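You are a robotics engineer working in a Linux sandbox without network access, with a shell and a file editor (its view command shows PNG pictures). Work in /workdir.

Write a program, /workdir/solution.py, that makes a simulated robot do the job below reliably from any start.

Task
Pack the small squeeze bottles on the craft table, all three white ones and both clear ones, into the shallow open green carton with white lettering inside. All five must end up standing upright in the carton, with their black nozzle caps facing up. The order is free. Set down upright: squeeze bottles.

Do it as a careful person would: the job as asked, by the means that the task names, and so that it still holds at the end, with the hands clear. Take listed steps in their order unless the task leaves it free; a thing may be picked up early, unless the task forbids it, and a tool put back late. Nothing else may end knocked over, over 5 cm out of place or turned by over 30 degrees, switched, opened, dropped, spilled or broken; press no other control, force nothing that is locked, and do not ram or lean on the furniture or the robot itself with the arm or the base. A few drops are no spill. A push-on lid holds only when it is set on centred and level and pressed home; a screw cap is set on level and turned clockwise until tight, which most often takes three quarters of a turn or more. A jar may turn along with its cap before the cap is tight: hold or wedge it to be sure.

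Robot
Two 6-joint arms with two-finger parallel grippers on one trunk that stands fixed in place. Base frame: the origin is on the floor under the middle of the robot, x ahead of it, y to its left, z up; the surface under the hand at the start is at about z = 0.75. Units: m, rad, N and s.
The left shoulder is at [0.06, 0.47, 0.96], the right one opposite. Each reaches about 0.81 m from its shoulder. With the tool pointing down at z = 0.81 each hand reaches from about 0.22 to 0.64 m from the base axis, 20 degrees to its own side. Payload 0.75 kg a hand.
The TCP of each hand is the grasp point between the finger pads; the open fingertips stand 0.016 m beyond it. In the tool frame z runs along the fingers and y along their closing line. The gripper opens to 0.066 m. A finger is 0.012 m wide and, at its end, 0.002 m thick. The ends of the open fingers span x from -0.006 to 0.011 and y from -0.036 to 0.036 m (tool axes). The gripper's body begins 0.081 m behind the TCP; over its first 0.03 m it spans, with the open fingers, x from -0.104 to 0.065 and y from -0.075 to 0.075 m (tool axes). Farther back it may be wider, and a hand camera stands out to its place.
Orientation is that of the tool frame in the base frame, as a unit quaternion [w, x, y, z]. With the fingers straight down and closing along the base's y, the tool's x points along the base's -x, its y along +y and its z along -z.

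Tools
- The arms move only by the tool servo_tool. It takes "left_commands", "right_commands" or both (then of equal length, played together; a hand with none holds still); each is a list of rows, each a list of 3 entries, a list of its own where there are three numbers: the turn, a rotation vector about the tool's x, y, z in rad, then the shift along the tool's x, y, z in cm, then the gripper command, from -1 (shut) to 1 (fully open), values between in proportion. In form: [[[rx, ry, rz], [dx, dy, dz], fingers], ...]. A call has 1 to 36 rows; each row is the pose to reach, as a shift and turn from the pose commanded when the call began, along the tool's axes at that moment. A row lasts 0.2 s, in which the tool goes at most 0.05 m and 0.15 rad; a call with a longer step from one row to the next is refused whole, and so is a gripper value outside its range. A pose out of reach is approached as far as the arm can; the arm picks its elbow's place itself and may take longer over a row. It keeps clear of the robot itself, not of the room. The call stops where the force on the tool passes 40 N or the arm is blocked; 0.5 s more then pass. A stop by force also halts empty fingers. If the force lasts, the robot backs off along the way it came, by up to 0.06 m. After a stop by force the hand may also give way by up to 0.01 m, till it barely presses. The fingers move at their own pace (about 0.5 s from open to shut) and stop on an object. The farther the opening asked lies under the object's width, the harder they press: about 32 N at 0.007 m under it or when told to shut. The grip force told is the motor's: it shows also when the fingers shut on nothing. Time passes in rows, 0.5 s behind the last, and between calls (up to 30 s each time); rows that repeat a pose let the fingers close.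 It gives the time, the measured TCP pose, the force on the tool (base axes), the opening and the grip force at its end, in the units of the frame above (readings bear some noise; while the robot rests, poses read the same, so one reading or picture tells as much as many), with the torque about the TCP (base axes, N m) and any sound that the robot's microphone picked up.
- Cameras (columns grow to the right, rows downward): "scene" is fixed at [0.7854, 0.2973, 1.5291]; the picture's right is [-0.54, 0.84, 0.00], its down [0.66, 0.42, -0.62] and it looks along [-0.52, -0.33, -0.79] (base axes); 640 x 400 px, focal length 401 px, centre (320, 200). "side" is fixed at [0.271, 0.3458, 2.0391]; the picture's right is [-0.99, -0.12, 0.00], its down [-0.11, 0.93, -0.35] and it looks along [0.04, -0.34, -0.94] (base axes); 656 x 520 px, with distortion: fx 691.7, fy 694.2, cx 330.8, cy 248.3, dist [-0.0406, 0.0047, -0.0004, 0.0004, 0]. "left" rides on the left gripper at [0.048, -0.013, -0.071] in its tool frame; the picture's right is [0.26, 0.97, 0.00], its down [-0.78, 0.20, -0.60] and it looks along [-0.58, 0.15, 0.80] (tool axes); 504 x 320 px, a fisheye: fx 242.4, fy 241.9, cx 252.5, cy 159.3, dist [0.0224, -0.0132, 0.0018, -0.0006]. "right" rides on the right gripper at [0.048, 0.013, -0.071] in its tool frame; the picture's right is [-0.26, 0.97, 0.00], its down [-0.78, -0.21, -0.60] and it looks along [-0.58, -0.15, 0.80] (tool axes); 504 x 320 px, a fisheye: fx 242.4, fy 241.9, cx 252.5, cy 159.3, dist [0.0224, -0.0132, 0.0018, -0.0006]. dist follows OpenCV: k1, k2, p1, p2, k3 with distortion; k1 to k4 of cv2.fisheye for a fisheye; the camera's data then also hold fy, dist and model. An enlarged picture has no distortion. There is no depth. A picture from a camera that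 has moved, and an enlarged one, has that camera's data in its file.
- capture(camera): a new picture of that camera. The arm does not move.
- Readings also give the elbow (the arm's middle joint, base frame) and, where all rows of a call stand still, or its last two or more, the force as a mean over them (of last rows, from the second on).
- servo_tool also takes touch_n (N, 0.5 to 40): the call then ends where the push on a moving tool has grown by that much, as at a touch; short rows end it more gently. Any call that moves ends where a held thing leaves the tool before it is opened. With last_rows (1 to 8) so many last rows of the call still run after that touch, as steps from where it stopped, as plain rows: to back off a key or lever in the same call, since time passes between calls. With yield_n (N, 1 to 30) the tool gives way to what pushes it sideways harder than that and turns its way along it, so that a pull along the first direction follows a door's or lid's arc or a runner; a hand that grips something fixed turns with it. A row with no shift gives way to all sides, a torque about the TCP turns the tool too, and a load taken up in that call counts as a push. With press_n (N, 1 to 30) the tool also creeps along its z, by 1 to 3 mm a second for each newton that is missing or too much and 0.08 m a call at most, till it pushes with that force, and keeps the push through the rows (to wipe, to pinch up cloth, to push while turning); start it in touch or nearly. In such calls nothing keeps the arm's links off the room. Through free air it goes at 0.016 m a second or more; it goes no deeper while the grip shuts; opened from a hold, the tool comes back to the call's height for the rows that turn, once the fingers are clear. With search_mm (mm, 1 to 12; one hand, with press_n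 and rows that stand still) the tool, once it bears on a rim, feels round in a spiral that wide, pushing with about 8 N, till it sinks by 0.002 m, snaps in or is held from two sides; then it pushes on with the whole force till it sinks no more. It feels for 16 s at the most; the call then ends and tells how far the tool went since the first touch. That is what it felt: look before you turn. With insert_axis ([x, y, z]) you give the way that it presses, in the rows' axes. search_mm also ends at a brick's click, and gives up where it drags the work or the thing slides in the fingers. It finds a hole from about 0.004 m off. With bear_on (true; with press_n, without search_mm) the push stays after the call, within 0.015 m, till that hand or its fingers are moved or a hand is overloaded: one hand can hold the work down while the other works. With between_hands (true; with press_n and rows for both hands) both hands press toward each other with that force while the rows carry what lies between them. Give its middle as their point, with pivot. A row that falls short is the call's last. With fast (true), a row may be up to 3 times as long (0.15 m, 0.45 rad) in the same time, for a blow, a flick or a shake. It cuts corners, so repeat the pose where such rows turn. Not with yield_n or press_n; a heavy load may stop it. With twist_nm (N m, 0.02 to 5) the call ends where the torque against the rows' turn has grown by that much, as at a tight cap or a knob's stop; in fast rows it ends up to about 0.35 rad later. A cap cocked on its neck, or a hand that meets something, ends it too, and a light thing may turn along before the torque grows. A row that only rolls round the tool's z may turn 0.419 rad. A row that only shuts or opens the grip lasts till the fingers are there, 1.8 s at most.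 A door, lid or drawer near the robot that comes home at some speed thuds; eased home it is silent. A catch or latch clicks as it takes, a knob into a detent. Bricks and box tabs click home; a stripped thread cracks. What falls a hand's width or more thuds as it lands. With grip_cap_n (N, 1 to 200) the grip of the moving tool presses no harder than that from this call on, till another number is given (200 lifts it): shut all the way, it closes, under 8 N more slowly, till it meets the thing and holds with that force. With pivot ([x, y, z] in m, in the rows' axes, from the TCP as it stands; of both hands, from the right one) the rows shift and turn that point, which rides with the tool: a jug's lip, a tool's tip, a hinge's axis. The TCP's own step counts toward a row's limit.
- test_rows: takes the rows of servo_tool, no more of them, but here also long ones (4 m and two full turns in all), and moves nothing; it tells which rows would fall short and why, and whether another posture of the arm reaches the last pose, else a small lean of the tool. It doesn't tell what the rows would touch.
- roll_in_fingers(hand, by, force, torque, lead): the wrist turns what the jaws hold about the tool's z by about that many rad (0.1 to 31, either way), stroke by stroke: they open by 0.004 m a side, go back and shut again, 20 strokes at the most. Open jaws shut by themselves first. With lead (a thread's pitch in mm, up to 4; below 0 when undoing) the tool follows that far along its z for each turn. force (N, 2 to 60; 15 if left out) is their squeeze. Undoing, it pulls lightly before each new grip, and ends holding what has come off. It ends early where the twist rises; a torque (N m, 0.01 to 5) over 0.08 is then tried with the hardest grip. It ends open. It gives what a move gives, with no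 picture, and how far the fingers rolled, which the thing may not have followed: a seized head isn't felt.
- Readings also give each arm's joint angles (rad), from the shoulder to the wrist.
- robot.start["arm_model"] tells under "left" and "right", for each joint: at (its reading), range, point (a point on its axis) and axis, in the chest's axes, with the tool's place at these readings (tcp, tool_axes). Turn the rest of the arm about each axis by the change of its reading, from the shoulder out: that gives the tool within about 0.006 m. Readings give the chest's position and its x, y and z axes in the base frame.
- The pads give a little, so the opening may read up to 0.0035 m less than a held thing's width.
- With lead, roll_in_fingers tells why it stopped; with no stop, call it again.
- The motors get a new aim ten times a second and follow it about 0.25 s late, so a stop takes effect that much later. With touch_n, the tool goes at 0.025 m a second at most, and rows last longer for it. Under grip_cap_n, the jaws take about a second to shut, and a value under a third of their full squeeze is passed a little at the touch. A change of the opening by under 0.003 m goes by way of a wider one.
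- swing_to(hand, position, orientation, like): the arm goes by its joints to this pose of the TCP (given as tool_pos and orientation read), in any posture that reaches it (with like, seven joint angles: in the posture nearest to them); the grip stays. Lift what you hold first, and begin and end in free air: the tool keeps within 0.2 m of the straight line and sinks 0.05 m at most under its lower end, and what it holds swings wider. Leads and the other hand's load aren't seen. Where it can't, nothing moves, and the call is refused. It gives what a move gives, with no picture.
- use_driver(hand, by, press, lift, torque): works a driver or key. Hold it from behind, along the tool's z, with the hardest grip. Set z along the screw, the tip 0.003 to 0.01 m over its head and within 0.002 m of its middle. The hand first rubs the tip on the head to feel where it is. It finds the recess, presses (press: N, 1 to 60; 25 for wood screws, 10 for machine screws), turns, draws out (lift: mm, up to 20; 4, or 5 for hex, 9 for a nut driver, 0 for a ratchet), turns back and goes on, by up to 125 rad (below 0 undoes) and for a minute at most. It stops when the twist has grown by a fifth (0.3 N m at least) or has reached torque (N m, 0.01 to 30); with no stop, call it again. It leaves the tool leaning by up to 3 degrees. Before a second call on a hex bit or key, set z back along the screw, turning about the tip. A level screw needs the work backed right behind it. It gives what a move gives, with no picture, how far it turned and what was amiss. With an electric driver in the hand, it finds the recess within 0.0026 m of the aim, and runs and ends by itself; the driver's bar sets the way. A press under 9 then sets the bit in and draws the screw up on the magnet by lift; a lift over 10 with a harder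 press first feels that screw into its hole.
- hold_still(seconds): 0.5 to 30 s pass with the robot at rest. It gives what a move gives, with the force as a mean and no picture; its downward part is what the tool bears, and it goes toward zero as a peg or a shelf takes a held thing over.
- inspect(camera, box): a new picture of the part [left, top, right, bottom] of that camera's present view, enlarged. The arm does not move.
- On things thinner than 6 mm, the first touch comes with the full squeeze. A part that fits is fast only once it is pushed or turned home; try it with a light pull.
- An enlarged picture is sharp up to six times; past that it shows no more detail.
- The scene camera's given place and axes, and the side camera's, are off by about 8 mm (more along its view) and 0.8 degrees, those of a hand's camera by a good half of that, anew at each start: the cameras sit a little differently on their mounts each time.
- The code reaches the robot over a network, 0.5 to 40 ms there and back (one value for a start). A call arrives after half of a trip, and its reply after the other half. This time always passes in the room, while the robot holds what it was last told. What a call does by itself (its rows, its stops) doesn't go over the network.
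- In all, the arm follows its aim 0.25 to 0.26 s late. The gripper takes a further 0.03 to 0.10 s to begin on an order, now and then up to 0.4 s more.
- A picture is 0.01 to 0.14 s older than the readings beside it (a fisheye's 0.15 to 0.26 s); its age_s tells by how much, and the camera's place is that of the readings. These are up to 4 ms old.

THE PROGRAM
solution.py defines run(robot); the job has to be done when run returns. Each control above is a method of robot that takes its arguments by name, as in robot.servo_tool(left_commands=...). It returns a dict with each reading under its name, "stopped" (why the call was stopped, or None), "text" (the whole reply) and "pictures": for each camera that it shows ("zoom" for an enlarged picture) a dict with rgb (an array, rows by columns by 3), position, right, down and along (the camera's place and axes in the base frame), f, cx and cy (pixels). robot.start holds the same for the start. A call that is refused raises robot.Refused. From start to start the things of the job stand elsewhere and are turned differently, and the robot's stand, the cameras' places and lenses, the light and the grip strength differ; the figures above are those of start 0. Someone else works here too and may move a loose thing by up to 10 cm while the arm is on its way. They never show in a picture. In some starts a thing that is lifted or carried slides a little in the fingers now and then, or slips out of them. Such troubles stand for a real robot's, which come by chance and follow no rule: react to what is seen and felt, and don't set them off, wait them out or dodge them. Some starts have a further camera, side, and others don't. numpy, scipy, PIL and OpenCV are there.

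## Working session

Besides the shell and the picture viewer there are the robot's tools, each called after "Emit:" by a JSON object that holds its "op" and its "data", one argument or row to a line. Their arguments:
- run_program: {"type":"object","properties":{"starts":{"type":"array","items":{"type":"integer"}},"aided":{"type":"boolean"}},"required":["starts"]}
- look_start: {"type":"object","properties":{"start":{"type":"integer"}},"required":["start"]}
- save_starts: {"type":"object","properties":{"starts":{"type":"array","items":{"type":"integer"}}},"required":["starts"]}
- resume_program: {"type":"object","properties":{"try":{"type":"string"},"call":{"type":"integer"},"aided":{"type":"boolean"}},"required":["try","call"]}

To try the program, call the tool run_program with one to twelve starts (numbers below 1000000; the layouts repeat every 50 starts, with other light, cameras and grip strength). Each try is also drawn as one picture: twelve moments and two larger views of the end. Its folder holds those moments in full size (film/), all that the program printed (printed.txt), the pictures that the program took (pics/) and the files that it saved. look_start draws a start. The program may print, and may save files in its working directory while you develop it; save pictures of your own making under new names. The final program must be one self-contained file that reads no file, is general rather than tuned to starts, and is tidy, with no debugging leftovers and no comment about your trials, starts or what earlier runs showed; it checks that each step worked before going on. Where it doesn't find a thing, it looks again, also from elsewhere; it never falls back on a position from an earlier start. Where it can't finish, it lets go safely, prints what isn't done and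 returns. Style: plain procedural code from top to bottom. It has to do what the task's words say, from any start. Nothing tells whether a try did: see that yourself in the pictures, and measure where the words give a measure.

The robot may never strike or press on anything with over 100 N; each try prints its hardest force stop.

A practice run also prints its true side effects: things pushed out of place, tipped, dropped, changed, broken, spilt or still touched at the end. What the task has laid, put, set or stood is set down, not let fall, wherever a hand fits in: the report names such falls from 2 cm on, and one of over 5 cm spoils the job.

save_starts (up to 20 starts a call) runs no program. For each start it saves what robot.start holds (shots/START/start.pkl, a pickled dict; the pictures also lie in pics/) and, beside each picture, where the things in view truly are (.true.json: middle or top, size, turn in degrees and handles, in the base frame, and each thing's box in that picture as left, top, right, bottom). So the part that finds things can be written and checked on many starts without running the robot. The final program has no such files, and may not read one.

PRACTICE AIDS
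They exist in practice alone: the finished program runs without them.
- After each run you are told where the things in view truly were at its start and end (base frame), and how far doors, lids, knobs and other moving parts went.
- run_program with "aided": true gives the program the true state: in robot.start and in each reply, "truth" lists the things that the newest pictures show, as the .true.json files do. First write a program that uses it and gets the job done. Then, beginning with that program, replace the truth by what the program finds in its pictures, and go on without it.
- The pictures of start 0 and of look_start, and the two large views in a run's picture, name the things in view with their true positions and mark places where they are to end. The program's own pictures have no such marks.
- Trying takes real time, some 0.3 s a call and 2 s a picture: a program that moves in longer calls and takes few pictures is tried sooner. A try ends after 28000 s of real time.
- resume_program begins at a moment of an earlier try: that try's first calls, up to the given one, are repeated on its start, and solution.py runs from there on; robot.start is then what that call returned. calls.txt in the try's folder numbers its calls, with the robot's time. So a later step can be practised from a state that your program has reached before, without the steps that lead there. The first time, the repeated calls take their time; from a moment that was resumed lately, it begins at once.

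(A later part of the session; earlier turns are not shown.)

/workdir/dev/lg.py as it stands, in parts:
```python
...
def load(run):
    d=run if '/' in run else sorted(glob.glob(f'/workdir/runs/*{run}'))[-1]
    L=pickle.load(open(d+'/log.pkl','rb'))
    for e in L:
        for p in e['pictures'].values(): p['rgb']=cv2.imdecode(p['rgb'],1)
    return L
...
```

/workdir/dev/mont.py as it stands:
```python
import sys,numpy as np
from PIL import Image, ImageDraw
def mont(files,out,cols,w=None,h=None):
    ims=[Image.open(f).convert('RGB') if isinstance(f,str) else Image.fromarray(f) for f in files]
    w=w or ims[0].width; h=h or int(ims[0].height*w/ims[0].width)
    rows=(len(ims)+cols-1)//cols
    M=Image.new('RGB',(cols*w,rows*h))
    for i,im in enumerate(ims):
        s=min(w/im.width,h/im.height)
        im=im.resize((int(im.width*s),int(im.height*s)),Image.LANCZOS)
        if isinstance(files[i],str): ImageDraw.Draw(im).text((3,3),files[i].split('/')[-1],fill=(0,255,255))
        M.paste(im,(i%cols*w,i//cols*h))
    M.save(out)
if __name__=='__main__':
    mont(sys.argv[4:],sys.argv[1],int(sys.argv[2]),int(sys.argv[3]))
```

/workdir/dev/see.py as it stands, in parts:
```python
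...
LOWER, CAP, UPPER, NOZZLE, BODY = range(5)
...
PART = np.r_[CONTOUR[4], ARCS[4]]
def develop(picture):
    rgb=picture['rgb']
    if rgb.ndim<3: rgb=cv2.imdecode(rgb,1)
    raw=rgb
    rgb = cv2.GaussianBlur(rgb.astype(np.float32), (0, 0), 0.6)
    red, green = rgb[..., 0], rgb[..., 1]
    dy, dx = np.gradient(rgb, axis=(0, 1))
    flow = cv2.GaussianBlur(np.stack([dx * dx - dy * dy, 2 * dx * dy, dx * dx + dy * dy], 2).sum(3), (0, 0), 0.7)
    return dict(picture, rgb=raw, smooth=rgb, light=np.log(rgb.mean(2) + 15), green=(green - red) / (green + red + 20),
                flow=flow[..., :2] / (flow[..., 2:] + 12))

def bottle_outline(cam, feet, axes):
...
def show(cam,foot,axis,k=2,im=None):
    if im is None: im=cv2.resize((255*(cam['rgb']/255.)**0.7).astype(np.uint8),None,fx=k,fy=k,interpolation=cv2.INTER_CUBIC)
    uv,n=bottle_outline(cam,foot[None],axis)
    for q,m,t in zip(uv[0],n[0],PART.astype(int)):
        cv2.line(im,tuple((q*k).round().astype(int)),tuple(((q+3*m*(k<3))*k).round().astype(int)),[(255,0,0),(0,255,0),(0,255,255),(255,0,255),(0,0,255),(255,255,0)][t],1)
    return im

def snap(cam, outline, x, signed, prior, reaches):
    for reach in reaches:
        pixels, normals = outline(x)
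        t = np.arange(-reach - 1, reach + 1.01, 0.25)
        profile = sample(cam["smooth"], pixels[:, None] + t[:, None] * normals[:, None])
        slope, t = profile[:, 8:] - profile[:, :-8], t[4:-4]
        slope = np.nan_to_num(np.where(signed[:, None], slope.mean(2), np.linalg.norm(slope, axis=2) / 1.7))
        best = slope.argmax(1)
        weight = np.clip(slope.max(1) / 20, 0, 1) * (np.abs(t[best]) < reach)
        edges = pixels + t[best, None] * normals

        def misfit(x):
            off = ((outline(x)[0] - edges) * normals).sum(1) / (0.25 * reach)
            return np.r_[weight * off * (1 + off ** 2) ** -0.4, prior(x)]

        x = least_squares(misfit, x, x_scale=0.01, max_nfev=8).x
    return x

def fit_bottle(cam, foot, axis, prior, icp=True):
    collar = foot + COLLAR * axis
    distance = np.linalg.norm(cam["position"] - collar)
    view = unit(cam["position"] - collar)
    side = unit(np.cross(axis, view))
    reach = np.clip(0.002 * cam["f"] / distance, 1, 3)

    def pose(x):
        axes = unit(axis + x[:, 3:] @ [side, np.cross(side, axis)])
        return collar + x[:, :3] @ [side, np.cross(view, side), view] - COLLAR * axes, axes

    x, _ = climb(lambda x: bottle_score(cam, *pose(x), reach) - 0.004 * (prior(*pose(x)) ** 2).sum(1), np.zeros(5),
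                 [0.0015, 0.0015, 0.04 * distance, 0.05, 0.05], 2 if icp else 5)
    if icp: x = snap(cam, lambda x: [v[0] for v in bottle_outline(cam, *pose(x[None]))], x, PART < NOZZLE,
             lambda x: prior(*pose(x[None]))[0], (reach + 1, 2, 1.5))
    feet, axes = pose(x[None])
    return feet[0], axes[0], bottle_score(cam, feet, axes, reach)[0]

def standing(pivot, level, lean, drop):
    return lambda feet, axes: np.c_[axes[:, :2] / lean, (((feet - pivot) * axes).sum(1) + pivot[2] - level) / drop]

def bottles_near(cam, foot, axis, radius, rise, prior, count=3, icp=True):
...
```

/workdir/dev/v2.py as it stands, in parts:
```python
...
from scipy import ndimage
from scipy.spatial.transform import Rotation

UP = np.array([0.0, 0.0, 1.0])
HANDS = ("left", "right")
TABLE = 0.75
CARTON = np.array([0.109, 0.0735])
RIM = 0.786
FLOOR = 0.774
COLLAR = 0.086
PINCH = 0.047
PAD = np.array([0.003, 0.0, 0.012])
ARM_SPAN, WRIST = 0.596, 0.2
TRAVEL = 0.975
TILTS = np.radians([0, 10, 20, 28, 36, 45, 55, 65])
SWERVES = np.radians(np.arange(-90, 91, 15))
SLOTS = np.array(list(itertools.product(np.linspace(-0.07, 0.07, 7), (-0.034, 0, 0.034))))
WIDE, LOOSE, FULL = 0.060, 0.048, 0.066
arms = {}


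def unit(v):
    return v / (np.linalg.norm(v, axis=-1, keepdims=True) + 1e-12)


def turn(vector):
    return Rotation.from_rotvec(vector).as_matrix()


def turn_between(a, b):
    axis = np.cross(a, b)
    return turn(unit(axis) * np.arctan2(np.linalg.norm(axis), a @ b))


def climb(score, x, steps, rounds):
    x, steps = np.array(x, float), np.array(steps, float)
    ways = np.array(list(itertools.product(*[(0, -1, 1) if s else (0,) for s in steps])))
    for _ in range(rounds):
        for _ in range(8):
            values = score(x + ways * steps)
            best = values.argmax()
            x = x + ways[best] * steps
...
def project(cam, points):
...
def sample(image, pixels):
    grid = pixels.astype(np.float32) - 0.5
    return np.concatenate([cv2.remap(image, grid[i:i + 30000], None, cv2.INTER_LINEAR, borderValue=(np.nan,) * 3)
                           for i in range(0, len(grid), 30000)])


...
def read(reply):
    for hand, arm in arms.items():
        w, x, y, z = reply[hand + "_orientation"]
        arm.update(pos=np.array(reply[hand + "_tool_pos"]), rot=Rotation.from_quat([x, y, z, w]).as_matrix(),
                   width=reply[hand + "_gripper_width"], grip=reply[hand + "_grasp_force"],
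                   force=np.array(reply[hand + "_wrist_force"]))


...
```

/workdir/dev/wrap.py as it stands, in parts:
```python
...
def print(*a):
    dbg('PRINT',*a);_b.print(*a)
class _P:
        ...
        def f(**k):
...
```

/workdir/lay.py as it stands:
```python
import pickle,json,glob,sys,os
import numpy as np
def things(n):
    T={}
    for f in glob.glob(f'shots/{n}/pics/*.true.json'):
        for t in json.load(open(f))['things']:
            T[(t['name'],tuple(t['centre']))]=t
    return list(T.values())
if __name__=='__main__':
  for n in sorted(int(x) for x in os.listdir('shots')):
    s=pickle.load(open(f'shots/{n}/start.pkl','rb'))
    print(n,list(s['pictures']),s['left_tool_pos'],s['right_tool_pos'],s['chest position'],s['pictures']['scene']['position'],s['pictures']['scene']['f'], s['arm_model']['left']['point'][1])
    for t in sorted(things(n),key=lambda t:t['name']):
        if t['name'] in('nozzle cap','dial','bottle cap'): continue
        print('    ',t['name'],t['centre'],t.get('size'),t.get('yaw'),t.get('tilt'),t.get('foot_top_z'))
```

View /workdir/m.png

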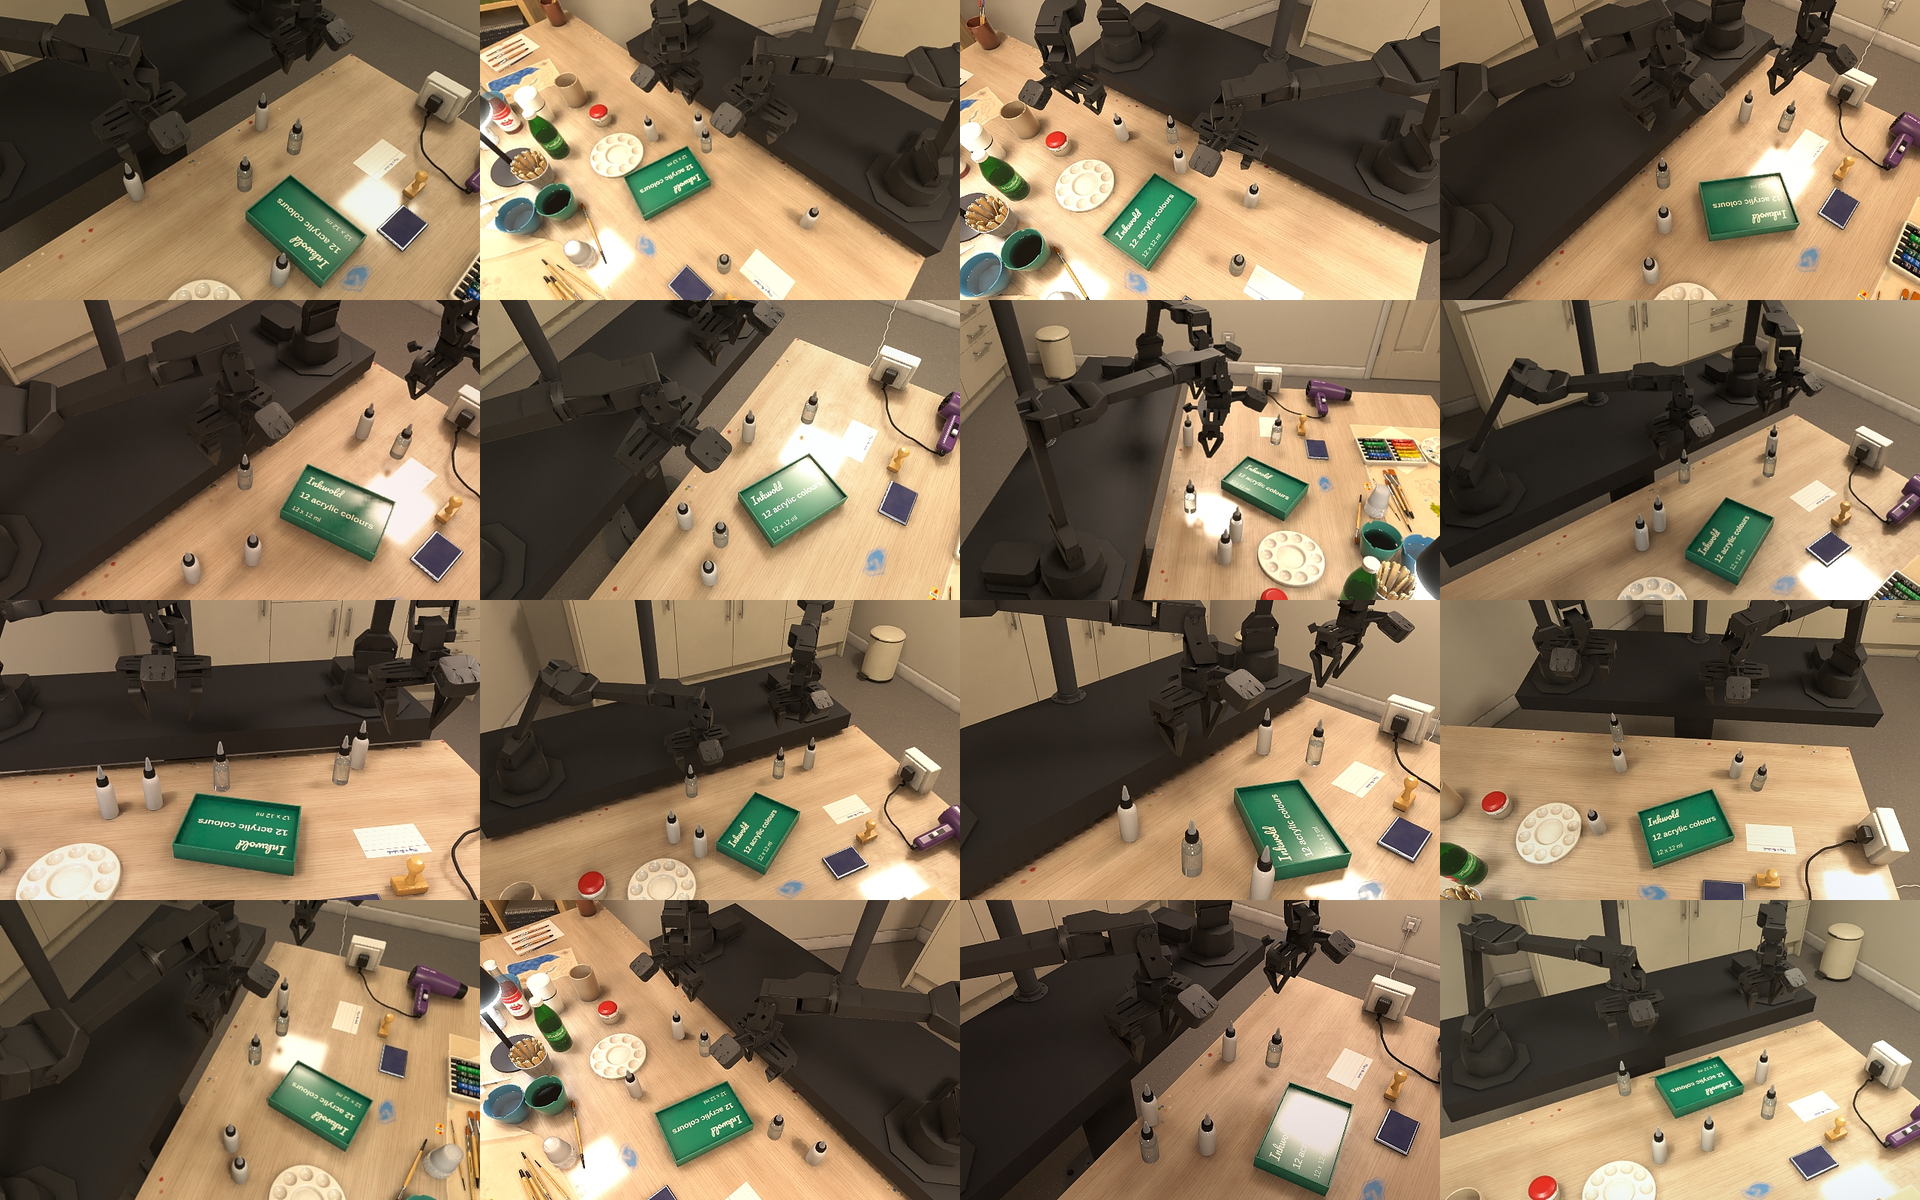

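```bash
cd /workdir && python3 - <<'E'
s=open('dev/see.py').read()
a=s.index('def snap(');b=s.index('def fit_bottle(')
s=s[:a]+'''def snap(outline, strength, x, prior, reaches):
    for reach in reaches:
        pixels, normals = outline(x[None])
        t = np.arange(-reach, reach + 0.01, 0.25)
        found = strength(pixels + t[:, None, None] * normals, normals, 1)
        best = t[found.argmax(0)]
        weight = np.clip(found.max(0), 0, 1) * (np.abs(best) < reach)
        edges = pixels + best[:, None] * normals

        def misfit(x):
            off = np.nan_to_num(((outline(x[None])[0] - edges) * normals).sum(-1)[0]) / (0.25 * reach)
            return np.r_[weight * off * (1 + off ** 2) ** -0.4, prior(x[None])[0]]

        x = least_squares(misfit, x, x_scale=0.01, max_nfev=8).x
    return x

def contrast(image, pixels, normals, reach):
    return np.nan_to_num(sample(image, pixels + reach * normals) - sample(image, pixels - reach * normals))

def bottle_edges(cam, pixels, normals, reach):
    step = contrast(cam["smooth"], pixels, normals, reach)
    return np.where(PART < NOZZLE, step.mean(-1), np.linalg.norm(step, axis=-1) / 1.7) / 20

'''+s[b:]
s=s.replace('''    if icp: x = snap(cam, lambda x: [v[0] for v in bottle_outline(cam, *pose(x[None]))], x, PART < NOZZLE,
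             lambda x: prior(*pose(x[None]))[0], (reach + 1, 2, 1.5))''','''    if icp: x = snap(lambda x: bottle_outline(cam, *pose(x)), functools.partial(bottle_edges, cam), x,
             lambda x: prior(*pose(x)), (reach + 1, 2, 1.5))''')
s=s.replace('green=(green - red) / (green + red + 20),','green=100 * (green - red) / np.percentile(rgb.mean(2), 75), bright=np.clip(5*rgb.mean(2) / np.percentile(rgb.mean(2), 75)-2,0,1).astype(np.float32),')
s+='''
from scipy.spatial.transform import Rotation
def in_carton(carton, local, z=FLOOR):
    return np.array([carton[0], carton[1], z]) + local @ turn(carton[2] * UP)[:, :2].T

SIDES = np.array([(n + t * n[::-1], n) for n in np.array([(1, 0), (-1, 0), (0, 1), (0, -1)])
                  for t in np.linspace(-0.92, 0.92, 10 if n[0] else 14)]).transpose(1, 0, 2)

def carton_outline(cam, carton, pivot, x):
    rot = Rotation.from_rotvec(x[:, 3:]).as_matrix()
    frame = turn(carton[2] * UP).T @ rot
    middle = pivot + ((np.r_[carton[:2], TABLE] + x[:, :3] - pivot)[:, None] @ rot)
    eye = (cam["position"] - middle) @ frame.transpose(0, 2, 1)
    spots, out = SIDES[0] * CARTON, SIDES[1]
    facing = ((eye[..., :2] - spots) * out).sum(-1) > 0
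    points = middle + spots @ frame[:, :2] + np.where(facing, 0, RIM - TABLE)[..., None] * frame[:, 2:]
    pixels = project(cam, points)
    along = unit(project(cam, points + 0.001 * (out[:, ::-1] * [-1, 1]) @ frame[:, :2]) - pixels)
    return pixels, along[..., ::-1] * [-1, 1]

def carton_edges(cam, pixels, normals, reach):
    return -contrast(cam["green"], pixels, normals, reach) * np.nan_to_num(sample(cam["bright"], pixels + (reach + 1) * normals)) / 15

def carton_score(cam, carton, pivot, x, reach):
    return np.tanh(carton_edges(cam, *carton_outline(cam, carton, pivot, x), reach) / 1.5).mean(1)

def fit_carton(cam, carton, pivot, spread, grid):
    outline = functools.partial(carton_outline, cam, carton, pivot)
    reach = np.clip(0.005 * cam["f"] / np.linalg.norm(cam["position"] - in_carton(carton, np.zeros(2))), 2, 8)
    score = lambda x, reach: carton_score(cam, carton, pivot, x, reach) - 0.003 * ((x / spread) ** 2).sum(1)
    x = grid[score(grid, reach).argmax()]
    x, _ = climb(lambda x: score(x, 0.6 * reach), x, np.minimum(spread, [0.003] * 3 + [0.02] * 3), 2)
    x = snap(outline, functools.partial(carton_edges, cam), x, lambda x: x / spread, (reach, 0.5 * reach + 1, 2))
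    return x, carton_score(cam, carton, pivot, x[None], 2)[0]

def mesh(*axes):
    return np.stack(np.meshgrid(*axes, indexing="ij"), -1).reshape(-1, len(axes))

def find_carton(cam):
    middles = mesh(np.arange(0.2, 0.8, 0.008), np.arange(-0.45, 0.45, 0.008), [FLOOR])
    ring = np.array([turn(a * UP)[0] * r for a in np.arange(0, 6.2, 0.4) for r in (0.03, 0.06)])
    green = (sample(cam["green"], project(cam, middles[:, None] + ring)) > 6).mean(1)
    middles = middles[np.argsort(-green)[:400]]
    poses = np.array([(x, y, yaw) for x, y, _ in middles for yaw in np.radians(range(0, 180, 6))])
    best = poses[carton_score(cam, np.zeros(3), TABLE * UP, as_x(poses), 3).argmax()]
    x, score = fit_carton(cam, best, np.r_[best[:2], TABLE], np.array([0.05, 0.05, 1e-4, 1e-4, 1e-4, 0.3]), np.zeros((1, 6)))
    return np.r_[best[:2] + x[:2] @ turn(x[5] * UP)[:2, :2], best[2] - x[5]], score

def as_x(poses):
    c, s = np.cos(poses[:, 2]), np.sin(poses[:, 2])
    return np.c_[c * poses[:, 0] + s * poses[:, 1], -s * poses[:, 0] + c * poses[:, 1], 0 * poses, -poses[:, 2]]

def show_carton(cam,carton,pivot,x,k=1,im=None):
    if im is None: im=cv2.resize((255*(cam['rgb']/255.)**0.8).astype(np.uint8),None,fx=k,fy=k,interpolation=cv2.INTER_CUBIC)
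    uv,n=carton_outline(cam,carton,pivot,x[None]);e=carton_edges(cam,uv,n,2)
    for q,m,t in zip(uv[0],n[0],e[0]):
        if np.abs(q).max()<2000: cv2.line(im,tuple((q*k).round().astype(int)),tuple(((q+5*m)*k).round().astype(int)),(0,0,255) if t>0.7 else (255,0,0),1)
    return im
'''
open('dev/see.py','w').write(s)
E
cat > t14.py <<'E'
import sys,pickle,time;sys.path.insert(0,'dev')
from see import *
from lay import things
from mont import mont
F=pickle.load(open('fixedset.pkl','rb'))
name=sys.argv[1]
D=[(n,f['run'],f['cam'],f['truth']) for n,f in enumerate(F) if f['name']==name][::2]
del F
for n in range(20):
    s=pickle.load(open(f'shots/{n}/start.pkl','rb'));D.append((1000+n,'shot%d'%n,s['pictures'][name],things(n)))
out=[];t0=time.time();ims=[]
for n,run,cam,truth in D:
    C=[t for t in truth if 'carton' in t['name']]
    if not C: continue
    cam=develop(cam);c,sc=find_carton(cam);t=C[0]
    e=np.r_[1000*(c[:2]-t['centre'][:2]),(np.degrees(c[2])-t['yaw']+90)%180-90]
    out.append((run,n,e,sc,show_carton(cam,c,np.zeros(3),np.zeros(6))))
print(name,(time.time()-t0)/len(D))
import collections
G=collections.defaultdict(list)
for o in out:G[o[0]].append(o)
for r,g in G.items():
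    E=np.array([o[2] for o in g]);m=np.median(E,0)
    print(r,m.round(1),'dev',np.abs(E-m).max(0).round(1),'score',np.round([min(o[3] for o in g),max(o[3] for o in g)],2))
mont([o[4] for o in sorted(out,key=lambda o:o[3])[:6]],f'm_{name}.png',3)
E
(python3 t14.py scene > o1.txt &  python3 t14.py side > o0.txt; wait); cat o1.txt; tail -n 38 o0.txt | cut -c1-70 | paste - - 
```

```text
scene 0.21463985592126847
/006_start1 [-15.5   8.6   0.1] dev [0.3 2.1 0.1] score [0.65 0.88]
/006_start2 [-1.3 10.3 -0.9] dev [0.4 0.4 0.3] score [0.75 0.93]
/006_start3 [-6.5  4.3 -0.6] dev [0.5 0.5 0.1] score [0.67 0.95]
/006_start4 [-0.7 -9.2  1. ] dev [0. 0. 0.] score [0.91 0.91]
/006_start5 [-7.4  1.9 -0.1] dev [0.3 0.1 0.1] score [0.62 0.78]
/006_start6 [-11.3   6.6  -0.3] dev [0.5 0.6 0.2] score [0.65 0.82]
007_start10 [-0.6 -4.7  0.4] dev [1.7 0.4 0.3] score [0.58 0.81]
007_start11 [ 3.7  2.2 -0.2] dev [0.3 0.3 0.1] score [0.58 0.72]
007_start12 [  4.4 -12.4  -0.4] dev [1.7 2.5 1. ] score [0.43 0.9 ]
007_start13 [21.1 -5.3 -0.1] dev [0.2 0.2 0.2] score [0.72 0.86]
007_start14 [0.5 2.4 0.5] dev [1.2 4.7 0.6] score [0.69 0.82]
007_start15 [15.5 -6.1 -0.9] dev [6.2 8.3 0.1] score [0.63 0.71]
007_start16 [15.9 -8.2 -0.4] dev [0.8 0.6 0.3] score [0.67 0.82]
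/007_start4 [-0.3 -9.2  1.1] dev [1.4 3.3 0.3] score [0.75 0.91]
/007_start5 [-7.5  1.9 -0.1] dev [0.6 0.6 0.1] score [0.61 0.81]
/007_start7 [16.1  3.   0.3] dev [1.4 1.1 0.4] score [0.84 0.96]
/007_start8 [ -0.  -45.9  -0.6] dev [1.2 9.  0.1] score [0.39 0.46]
/007_start9 [8.8 7.  0.1] dev [0.2 0.4 0.2] score [0.6  0.93]
shot0 [ -0.4 -11.1  -0.5] dev [0. 0. 0.] score [0.9 0.9]
shot1 [-15.7  10.6   0.1] dev [0. 0. 0.] score [0.87 0.87]
shot2 [-1.5 10.6 -1.1] dev [0. 0. 0.] score [0.93 0.93]
shot3 [-6.3  4.3 -0.7] dev [0. 0. 0.] score [0.94 0.94]
shot4 [-0.4 -9.1  1.2] dev [0. 0. 0.] score [0.91 0.91]
shot5 [-7.6  2.  -0.2] dev [0. 0. 0.] score [0.78 0.78]
shot6 [-11.5   6.2  -0.2] dev [0. 0. 0.] score [0.79 0.79]
shot7 [17.6  2.8  0.6] dev [0. 0. 0.] score [0.96 0.96]
shot8 [  1.8 -58.6  -0.6] dev [0. 0. 0.] score [0.41 0.41]
shot9 [8.8 7.  0.3] dev [0. 0. 0.] score [0.93 0.93]
shot10 [-0.4 -4.7  0.5] dev [0. 0. 0.] score [0.81 0.81]
shot11 [ 3.5  2.1 -0.2] dev [0. 0. 0.] score [0.64 0.64]
shot12 [  4.4 -12.6  -0.5] dev [0. 0. 0.] score [0.9 0.9]
shot13 [21.  -5.7 -0.3] dev [0. 0. 0.] score [0.86 0.86]
shot14 [-0.7 -2.2 -0.2] dev [0. 0. 0.] score [0.79 0.79]
shot15 [15.7 -6.5 -0.7] dev [0. 0. 0.] score [0.7 0.7]
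shot16 [15.6 -8.1 -0.4] dev [0. 0. 0.] score [0.83 0.83]
shot17 [-14.3 -14.    0.2] dev [0. 0. 0.] score [0.69 0.69]
shot18 [18.7  4.2 -0.5] dev [0. 0. 0.] score [0.84 0.84]
shot19 [  0.1 -19.1   0.1] dev [0. 0. 0.] score [0.91 0.91]
/006_start1 [-5.6  3.9  0.1] dev [0.4 0.8 0.2] score [0.34 0.77]	/006_start2 [-4.8 -2.4 -0.1] dev [1.6 0.4 0.3] score [0.44 0.73]
/006_start3 [ 12.6 -10.8  -0.9] dev [0.4 0.8 0.5] score [0.52 0.73]	/006_start4 [-1.9  3.   0.8] dev [0. 0. 0.] score [0.48 0.48]
/006_start5 [-12.3   2.5   0.5] dev [0.7 3.  0.6] score [0.44 0.69]	/006_start6 [5.  8.6 0.6] dev [0.3 0.4 0.3] score [0.52 0.75]
007_start10 [ 1.1 -1.1  0.1] dev [54.6 18.   0.4] score [0.23 0.75]	007_start11 [1.5 2.8 0.4] dev [0.3 0.4 0.2] score [0.59 0.92]
007_start12 [ 2.3 -0.2 -0.2] dev [0.4 0.8 0.2] score [0.72 0.94]	007_start13 [ 7.  -3.8  0.5] dev [0.3 0.3 0.4] score [0.38 0.69]
007_start14 [ 0.5 -2.9  0.6] dev [0.4 0.7 1. ] score [0.54 0.77]	007_start15 [ 8.9 13.3 -0.9] dev [0.6 0.4 0.1] score [0.54 0.66]
007_start16 [1.1 1.8 0.8] dev [34.5 22.2  0.4] score [0.35 0.86]	/007_start4 [-1.8  3.7  0.5] dev [0.7 0.8 0.4] score [0.48 0.7 ]
/007_start5 [-12.9   1.8   0.4] dev [2.1 3.8 0.3] score [0.47 0.76]	/007_start7 [  8.8 -11.2  -0.2] dev [2.  0.5 0.2] score [0.63 0.73]
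/007_start8 [4.5 7.4 0.1] dev [0.4 0.3 0.1] score [0.54 0.77]	/007_start9 [ 9.7 -0.5  0.3] dev [0.2 0.8 0.2] score [0.43 0.74]
shot0 [-9.  -1.9  0.1] dev [0. 0. 0.] score [0.85 0.85]	shot1 [-5.6  3.7  0.2] dev [0. 0. 0.] score [0.77 0.77]
shot2 [-5.2 -2.6 -0. ] dev [0. 0. 0.] score [0.67 0.67]	shot3 [ 12.7 -10.8  -0.7] dev [0. 0. 0.] score [0.67 0.67]
shot4 [-1.9  3.   0.8] dev [0. 0. 0.] score [0.48 0.48]	shot5 [-13.    1.8   0.5] dev [0. 0. 0.] score [0.62 0.62]
shot6 [4.8 8.4 0.7] dev [0. 0. 0.] score [0.55 0.55]	shot7 [  9.  -11.4  -0. ] dev [0. 0. 0.] score [0.72 0.72]
shot8 [4.4 7.3 0.1] dev [0. 0. 0.] score [0.67 0.67]	shot9 [9.5 0.8 0.3] dev [0. 0. 0.] score [0.73 0.73]
shot10 [ 1.4 -1.3  0.3] dev [0. 0. 0.] score [0.75 0.75]	shot11 [1.5 3.2 0.3] dev [0. 0. 0.] score [0.92 0.92]
shot12 [ 2.  -0.2 -0.1] dev [0. 0. 0.] score [0.94 0.94]	shot13 [ 6.7 -3.9  0.6] dev [0. 0. 0.] score [0.61 0.61]
shot14 [ 0.6 -2.8 -0.3] dev [0. 0. 0.] score [0.67 0.67]	shot15 [ 9.1 13.  -1. ] dev [0. 0. 0.] score [0.6 0.6]
shot16 [0.7 1.7 1.1] dev [0. 0. 0.] score [0.91 0.91]	shot17 [-2.7 -1.9 -0.8] dev [0. 0. 0.] score [0.95 0.95]
shot18 [-3.5  7.1  0.5] dev [0. 0. 0.] score [0.78 0.78]	shot19 [-4.6  7.5  0.5] dev [0. 0. 0.] score [0.48 0.48]
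```

View /workdir/m_scene.png

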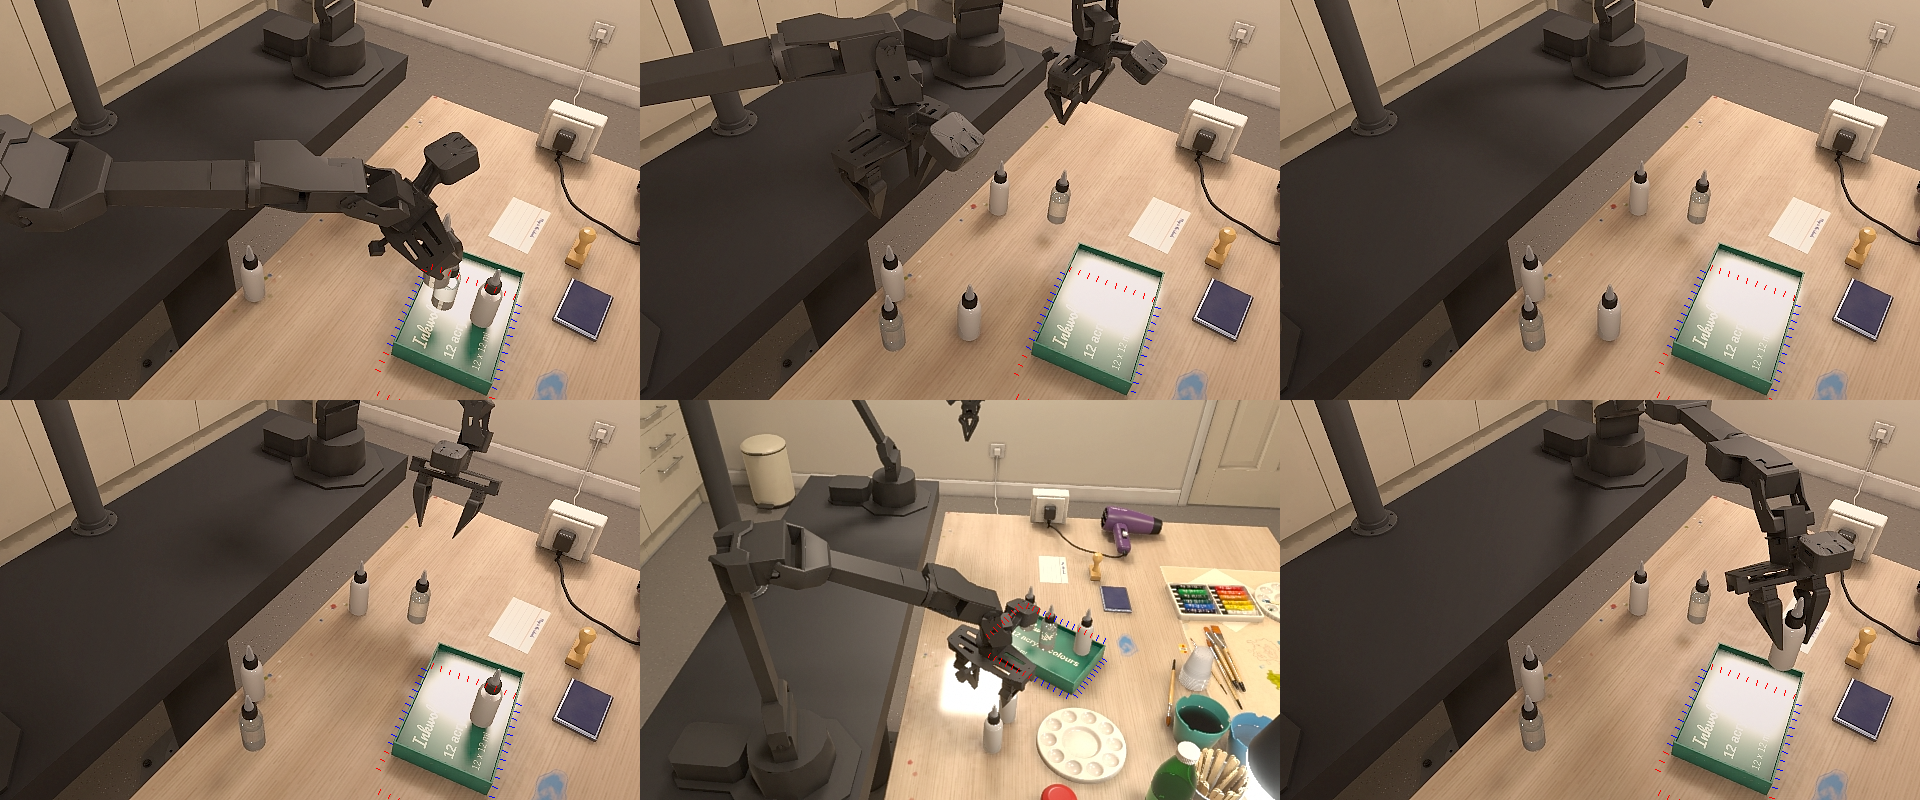

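View /workdir/m_side.png

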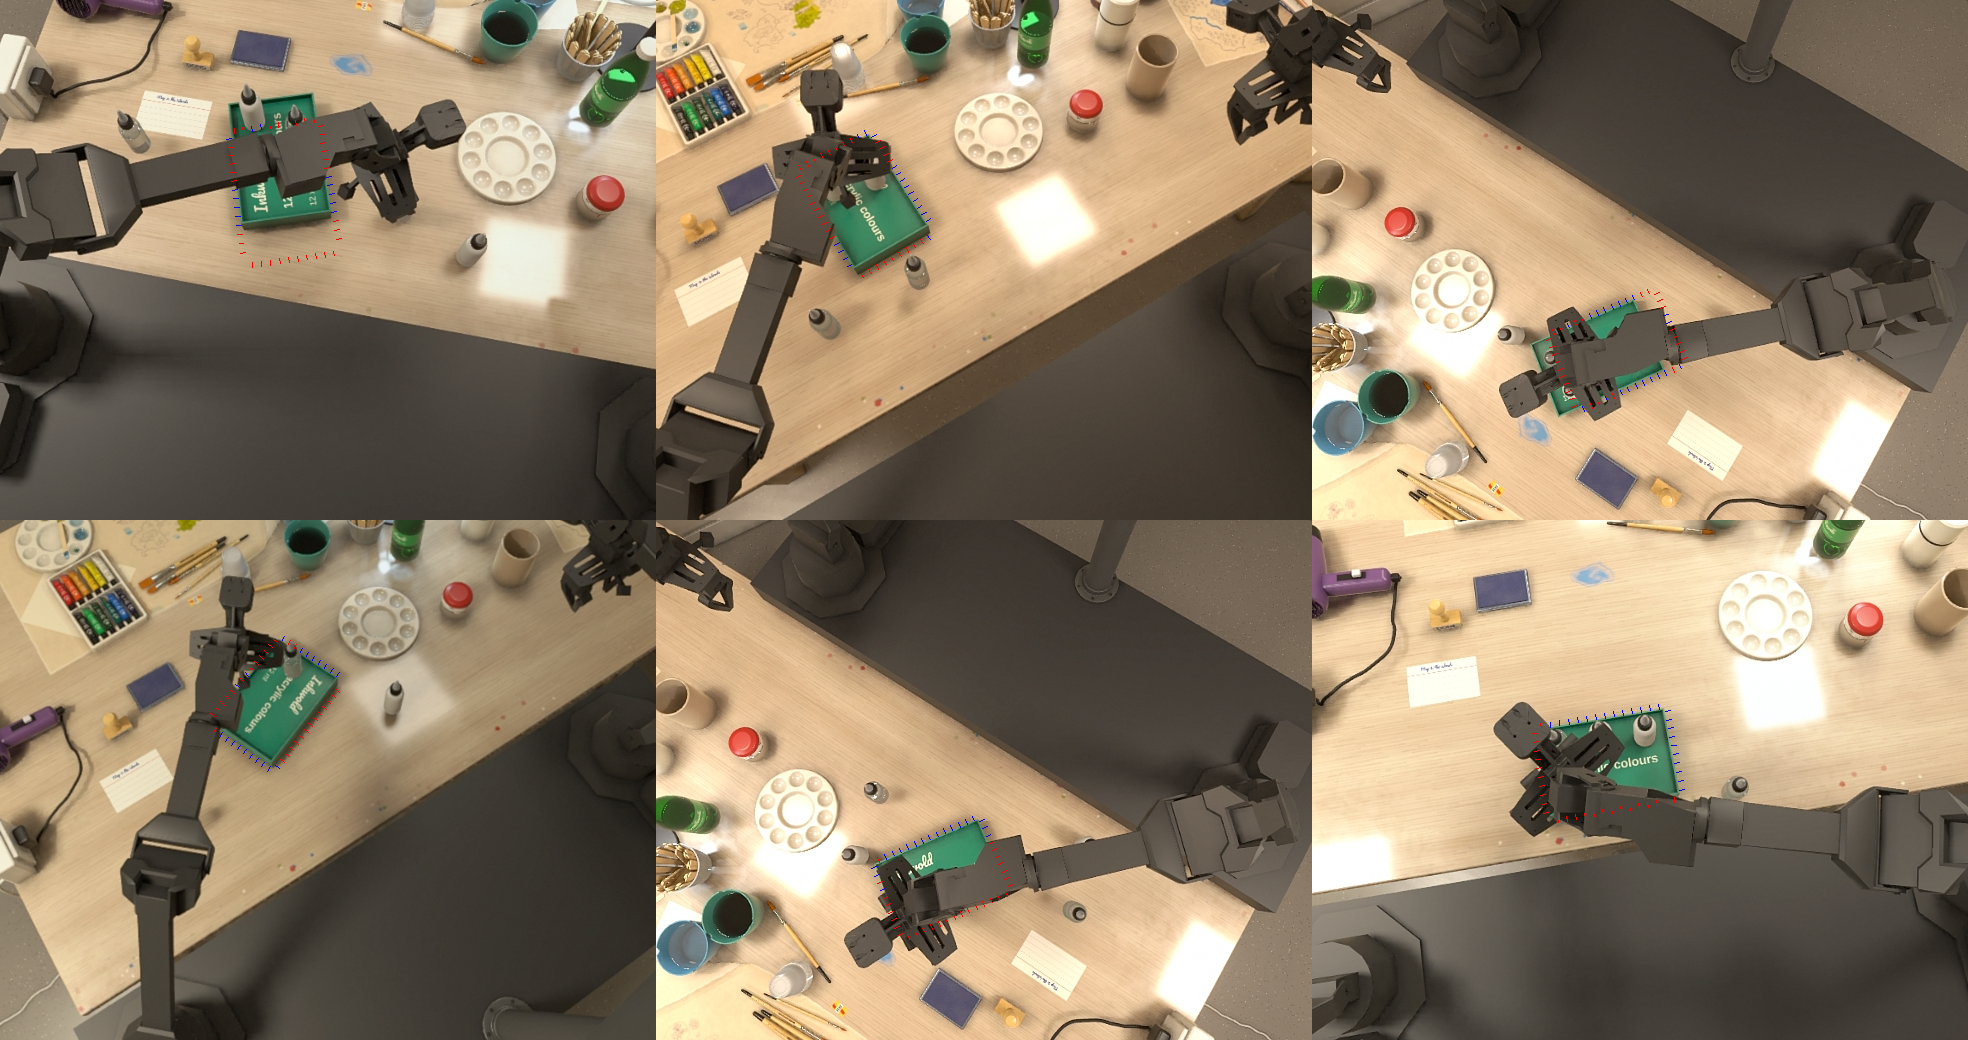

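```bash
cd /workdir && python3 - <<'E'
s=open('dev/see.py').read()
s=s.replace("middles = middles[np.argsort(-green)[:400]]","middles = middles[green > 0.4 * green.max()]")
s=s.replace("np.array([0.05, 0.05, 1e-4, 1e-4, 1e-4, 0.3])","np.array([0.05, 0.05, 0.015, 1e-4, 1e-4, 0.3])")
open('dev/see.py','w').write(s)
E
cat > t15.py <<'E'
import sys,pickle,time,collections;sys.path.insert(0,'dev')
from see import *
from mont import mont
S=pickle.load(open('handset.pkl','rb'))
G=collections.defaultdict(list)
for s in S:G[s['run'],s['cyc']].append(s)
kind=sys.argv[1];rng=np.random.default_rng(0);out=[];t0=time.time()
SP=np.array([0.02,0.02,0.005,0.05,0.05,0.04])
for k,g in G.items():
    H=[s for s in g if s['tag'][0]=='held'];A=[s for s in g if s['tag'][0]=='after']
    if len(H)<2 or not A: continue
    s={'after':A[0],'low':H[-1],'high':H[-2]}[kind]
    C=[t for t in s['truth'] if 'carton' in t['name']]
    if not C: continue
    true=np.r_[C[0]['centre'][:2],np.radians(C[0]['yaw'])]
    cam=develop(s['cam'])
    N=[t for t in s['truth'] if 'nozzle' in t['name']];B=[t for t in s['truth'] if 'squeeze' in t['name']]
    ref=H[-1]['pos']
    if not N: continue
    cap=np.array(min(N,key=lambda t:np.linalg.norm(np.array(t['centre'])-(s['pos'] if kind!='after' else ref)))['centre'])
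    if kind=='after':
        f=max(bottles_near(cam,np.r_[cap[:2],FLOOR],UP,0.02,0.012,standing(s['pos'],FLOOR,0.07,0.005),2),key=lambda f:f[2])
    else:
        loc=[np.array(H[0]['tag'][2].split('[')[j].split(']')[0].split(),float)/1000 for j in(1,2)]
        f=max(bottles_near(cam,s['pos']+s['rot']@loc[0],s['rot']@unit(loc[1]-loc[0]),0.01,0.005,lambda F,A:np.c_[(A-UP)/0.15,(F+0.05*A-s['pos'])/0.008],2),key=lambda f:f[2])
        ys,xs=np.mgrid[:320,:504]
        hull=cv2.convexHull(bottle_outline(cam,f[0][None],f[1])[0][0].astype(np.int32))
        m=cv2.dilate(cv2.fillConvexPoly(np.zeros((320,504),np.uint8),hull,1),np.ones((5,5)))
        cam['green'][m>0]=np.nan
    guess=true+rng.normal(0,[0.012,0.012,0.012])
    grid=mesh(*[np.arange(-0.044,0.045,0.004)]*2,[0],*[(-0.05,0,0.05)]*2,[0])
    x,sc=fit_carton(cam,guess,s['pos'],SP,grid)
    p=s['pos']+turn(x[3:])@(f[0]+0.1*f[1]-s['pos'])
    err=(p[:2]-(guess[:2]+x[:2]))-(cap[:2]-true[:2])
    out.append((k,1000*err,sc,x,f[2],show(cam,f[0],f[1],1,show_carton(cam,guess,s['pos'],x))[::-1,::-1].copy(),np.degrees(np.arccos(-s['rot'][2,2]))))
print(kind,len(out),(time.time()-t0)/len(out))
E=np.array([np.linalg.norm(o[1]) for o in out]);sc=np.array([o[2] for o in out])
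print('err',np.percentile(E,[50,80,90,95,100]).round(1),'score',np.percentile(sc,[0,10,50]).round(2),'bottle',np.percentile([o[4] for o in out],[0,5,50]).round(2))
W=sorted(out,key=lambda o:-np.linalg.norm(o[1]))[:8]
for o in W: print(o[0],o[1].round(1),o[2].round(2),o[3],o[6].round())
mont([o[5] for o in W+out[::20][:4]],f'm_{kind}.png',4)
E
(python3 t15.py after > o1.txt &  python3 t15.py low > o0.txt; wait); cat o1.txt o0.txt
```

```text
after 81 0.3239190725632656
err [ 2.   4.1  7.1 10.1 18.1] score [0.28 0.34 0.42] bottle [0.63 0.71 0.83]
('/007_start8', np.int64(3)) [-11.4 -14.1] 0.41 [-0.0197  0.0078 -0.0031 -0.0163  0.0114 -0.0209] 43.0
('007_start11', np.int64(2)) [-1.9 16. ] 0.35 [-0.0091 -0.0017 -0.0012  0.0403 -0.0137 -0.0362] 21.0
('/007_start5', np.int64(7)) [ -6.1 -11. ] 0.33 [-0.0048  0.0211 -0.0067  0.0138 -0.0731  0.014 ] 28.0
('007_start12', np.int64(5)) [-6.  -9.5] 0.42 [ 0.0314  0.0075 -0.0006  0.0112 -0.0319  0.0305] 6.0
('/006_start6', np.int64(4)) [-5.7 -8.3] 0.46 [-0.011  -0.0075  0.0004  0.0669  0.0161 -0.027 ] 5.0
('/007_start4', np.int64(5)) [-8.3  0.1] 0.3 [-0.0013  0.027   0.0016 -0.0037  0.0067  0.0124] 34.0
('007_start11', np.int64(1)) [-1.6  6.9] 0.37 [ 0.0203 -0.0144  0.0018  0.0641  0.0146 -0.0242] 36.0
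('/006_start3', np.int64(1)) [-3.2 -6.4] 0.34 [ 0.0143  0.0129 -0.0042 -0.0067  0.0191  0.0134] 24.0
low 81 0.3028891645831826
err [ 4.5 10.4 13.  17.2 71.1] score [0.11 0.22 0.31] bottle [0.17 0.75 0.85]
('/007_start4', np.int64(5)) [ 13.9 -69.7] 0.31 [-0.0093  0.0361 -0.002  -0.0121  0.0416  0.0217] 36.0
('/007_start9', np.int64(4)) [ 3.  51.1] 0.11 [ 0.0077 -0.0142  0.0007  0.0463  0.01   -0.0104] 35.0
('/006_start5', np.int64(2)) [-22.2   4.5] 0.32 [ 0.0001 -0.0204  0.0007  0.0199  0.007   0.0483] 20.0
('/006_start2', np.int64(3)) [-17.1   5.3] 0.3 [-0.0006 -0.002   0.0033  0.0412  0.0124 -0.0213] 26.0
('/007_start8', np.int64(3)) [-17.    2.3] 0.37 [-0.0137 -0.0074  0.0008 -0.0407  0.0009 -0.0307] 45.0
('007_start14', np.int64(1)) [16.4 -2.7] 0.18 [ 0.0009  0.0027  0.0033  0.0327 -0.0454 -0.0245] 3.0
('/007_start9', np.int64(5)) [-14.5  -1.2] 0.15 [-0.0027  0.0055 -0.0011  0.0107 -0.0006 -0.0404] 10.0
('/006_start6', np.int64(5)) [-13.2   0.4] 0.29 [ 0.039  -0.004   0.0037 -0.0448  0.0217  0.0155] 13.0
```

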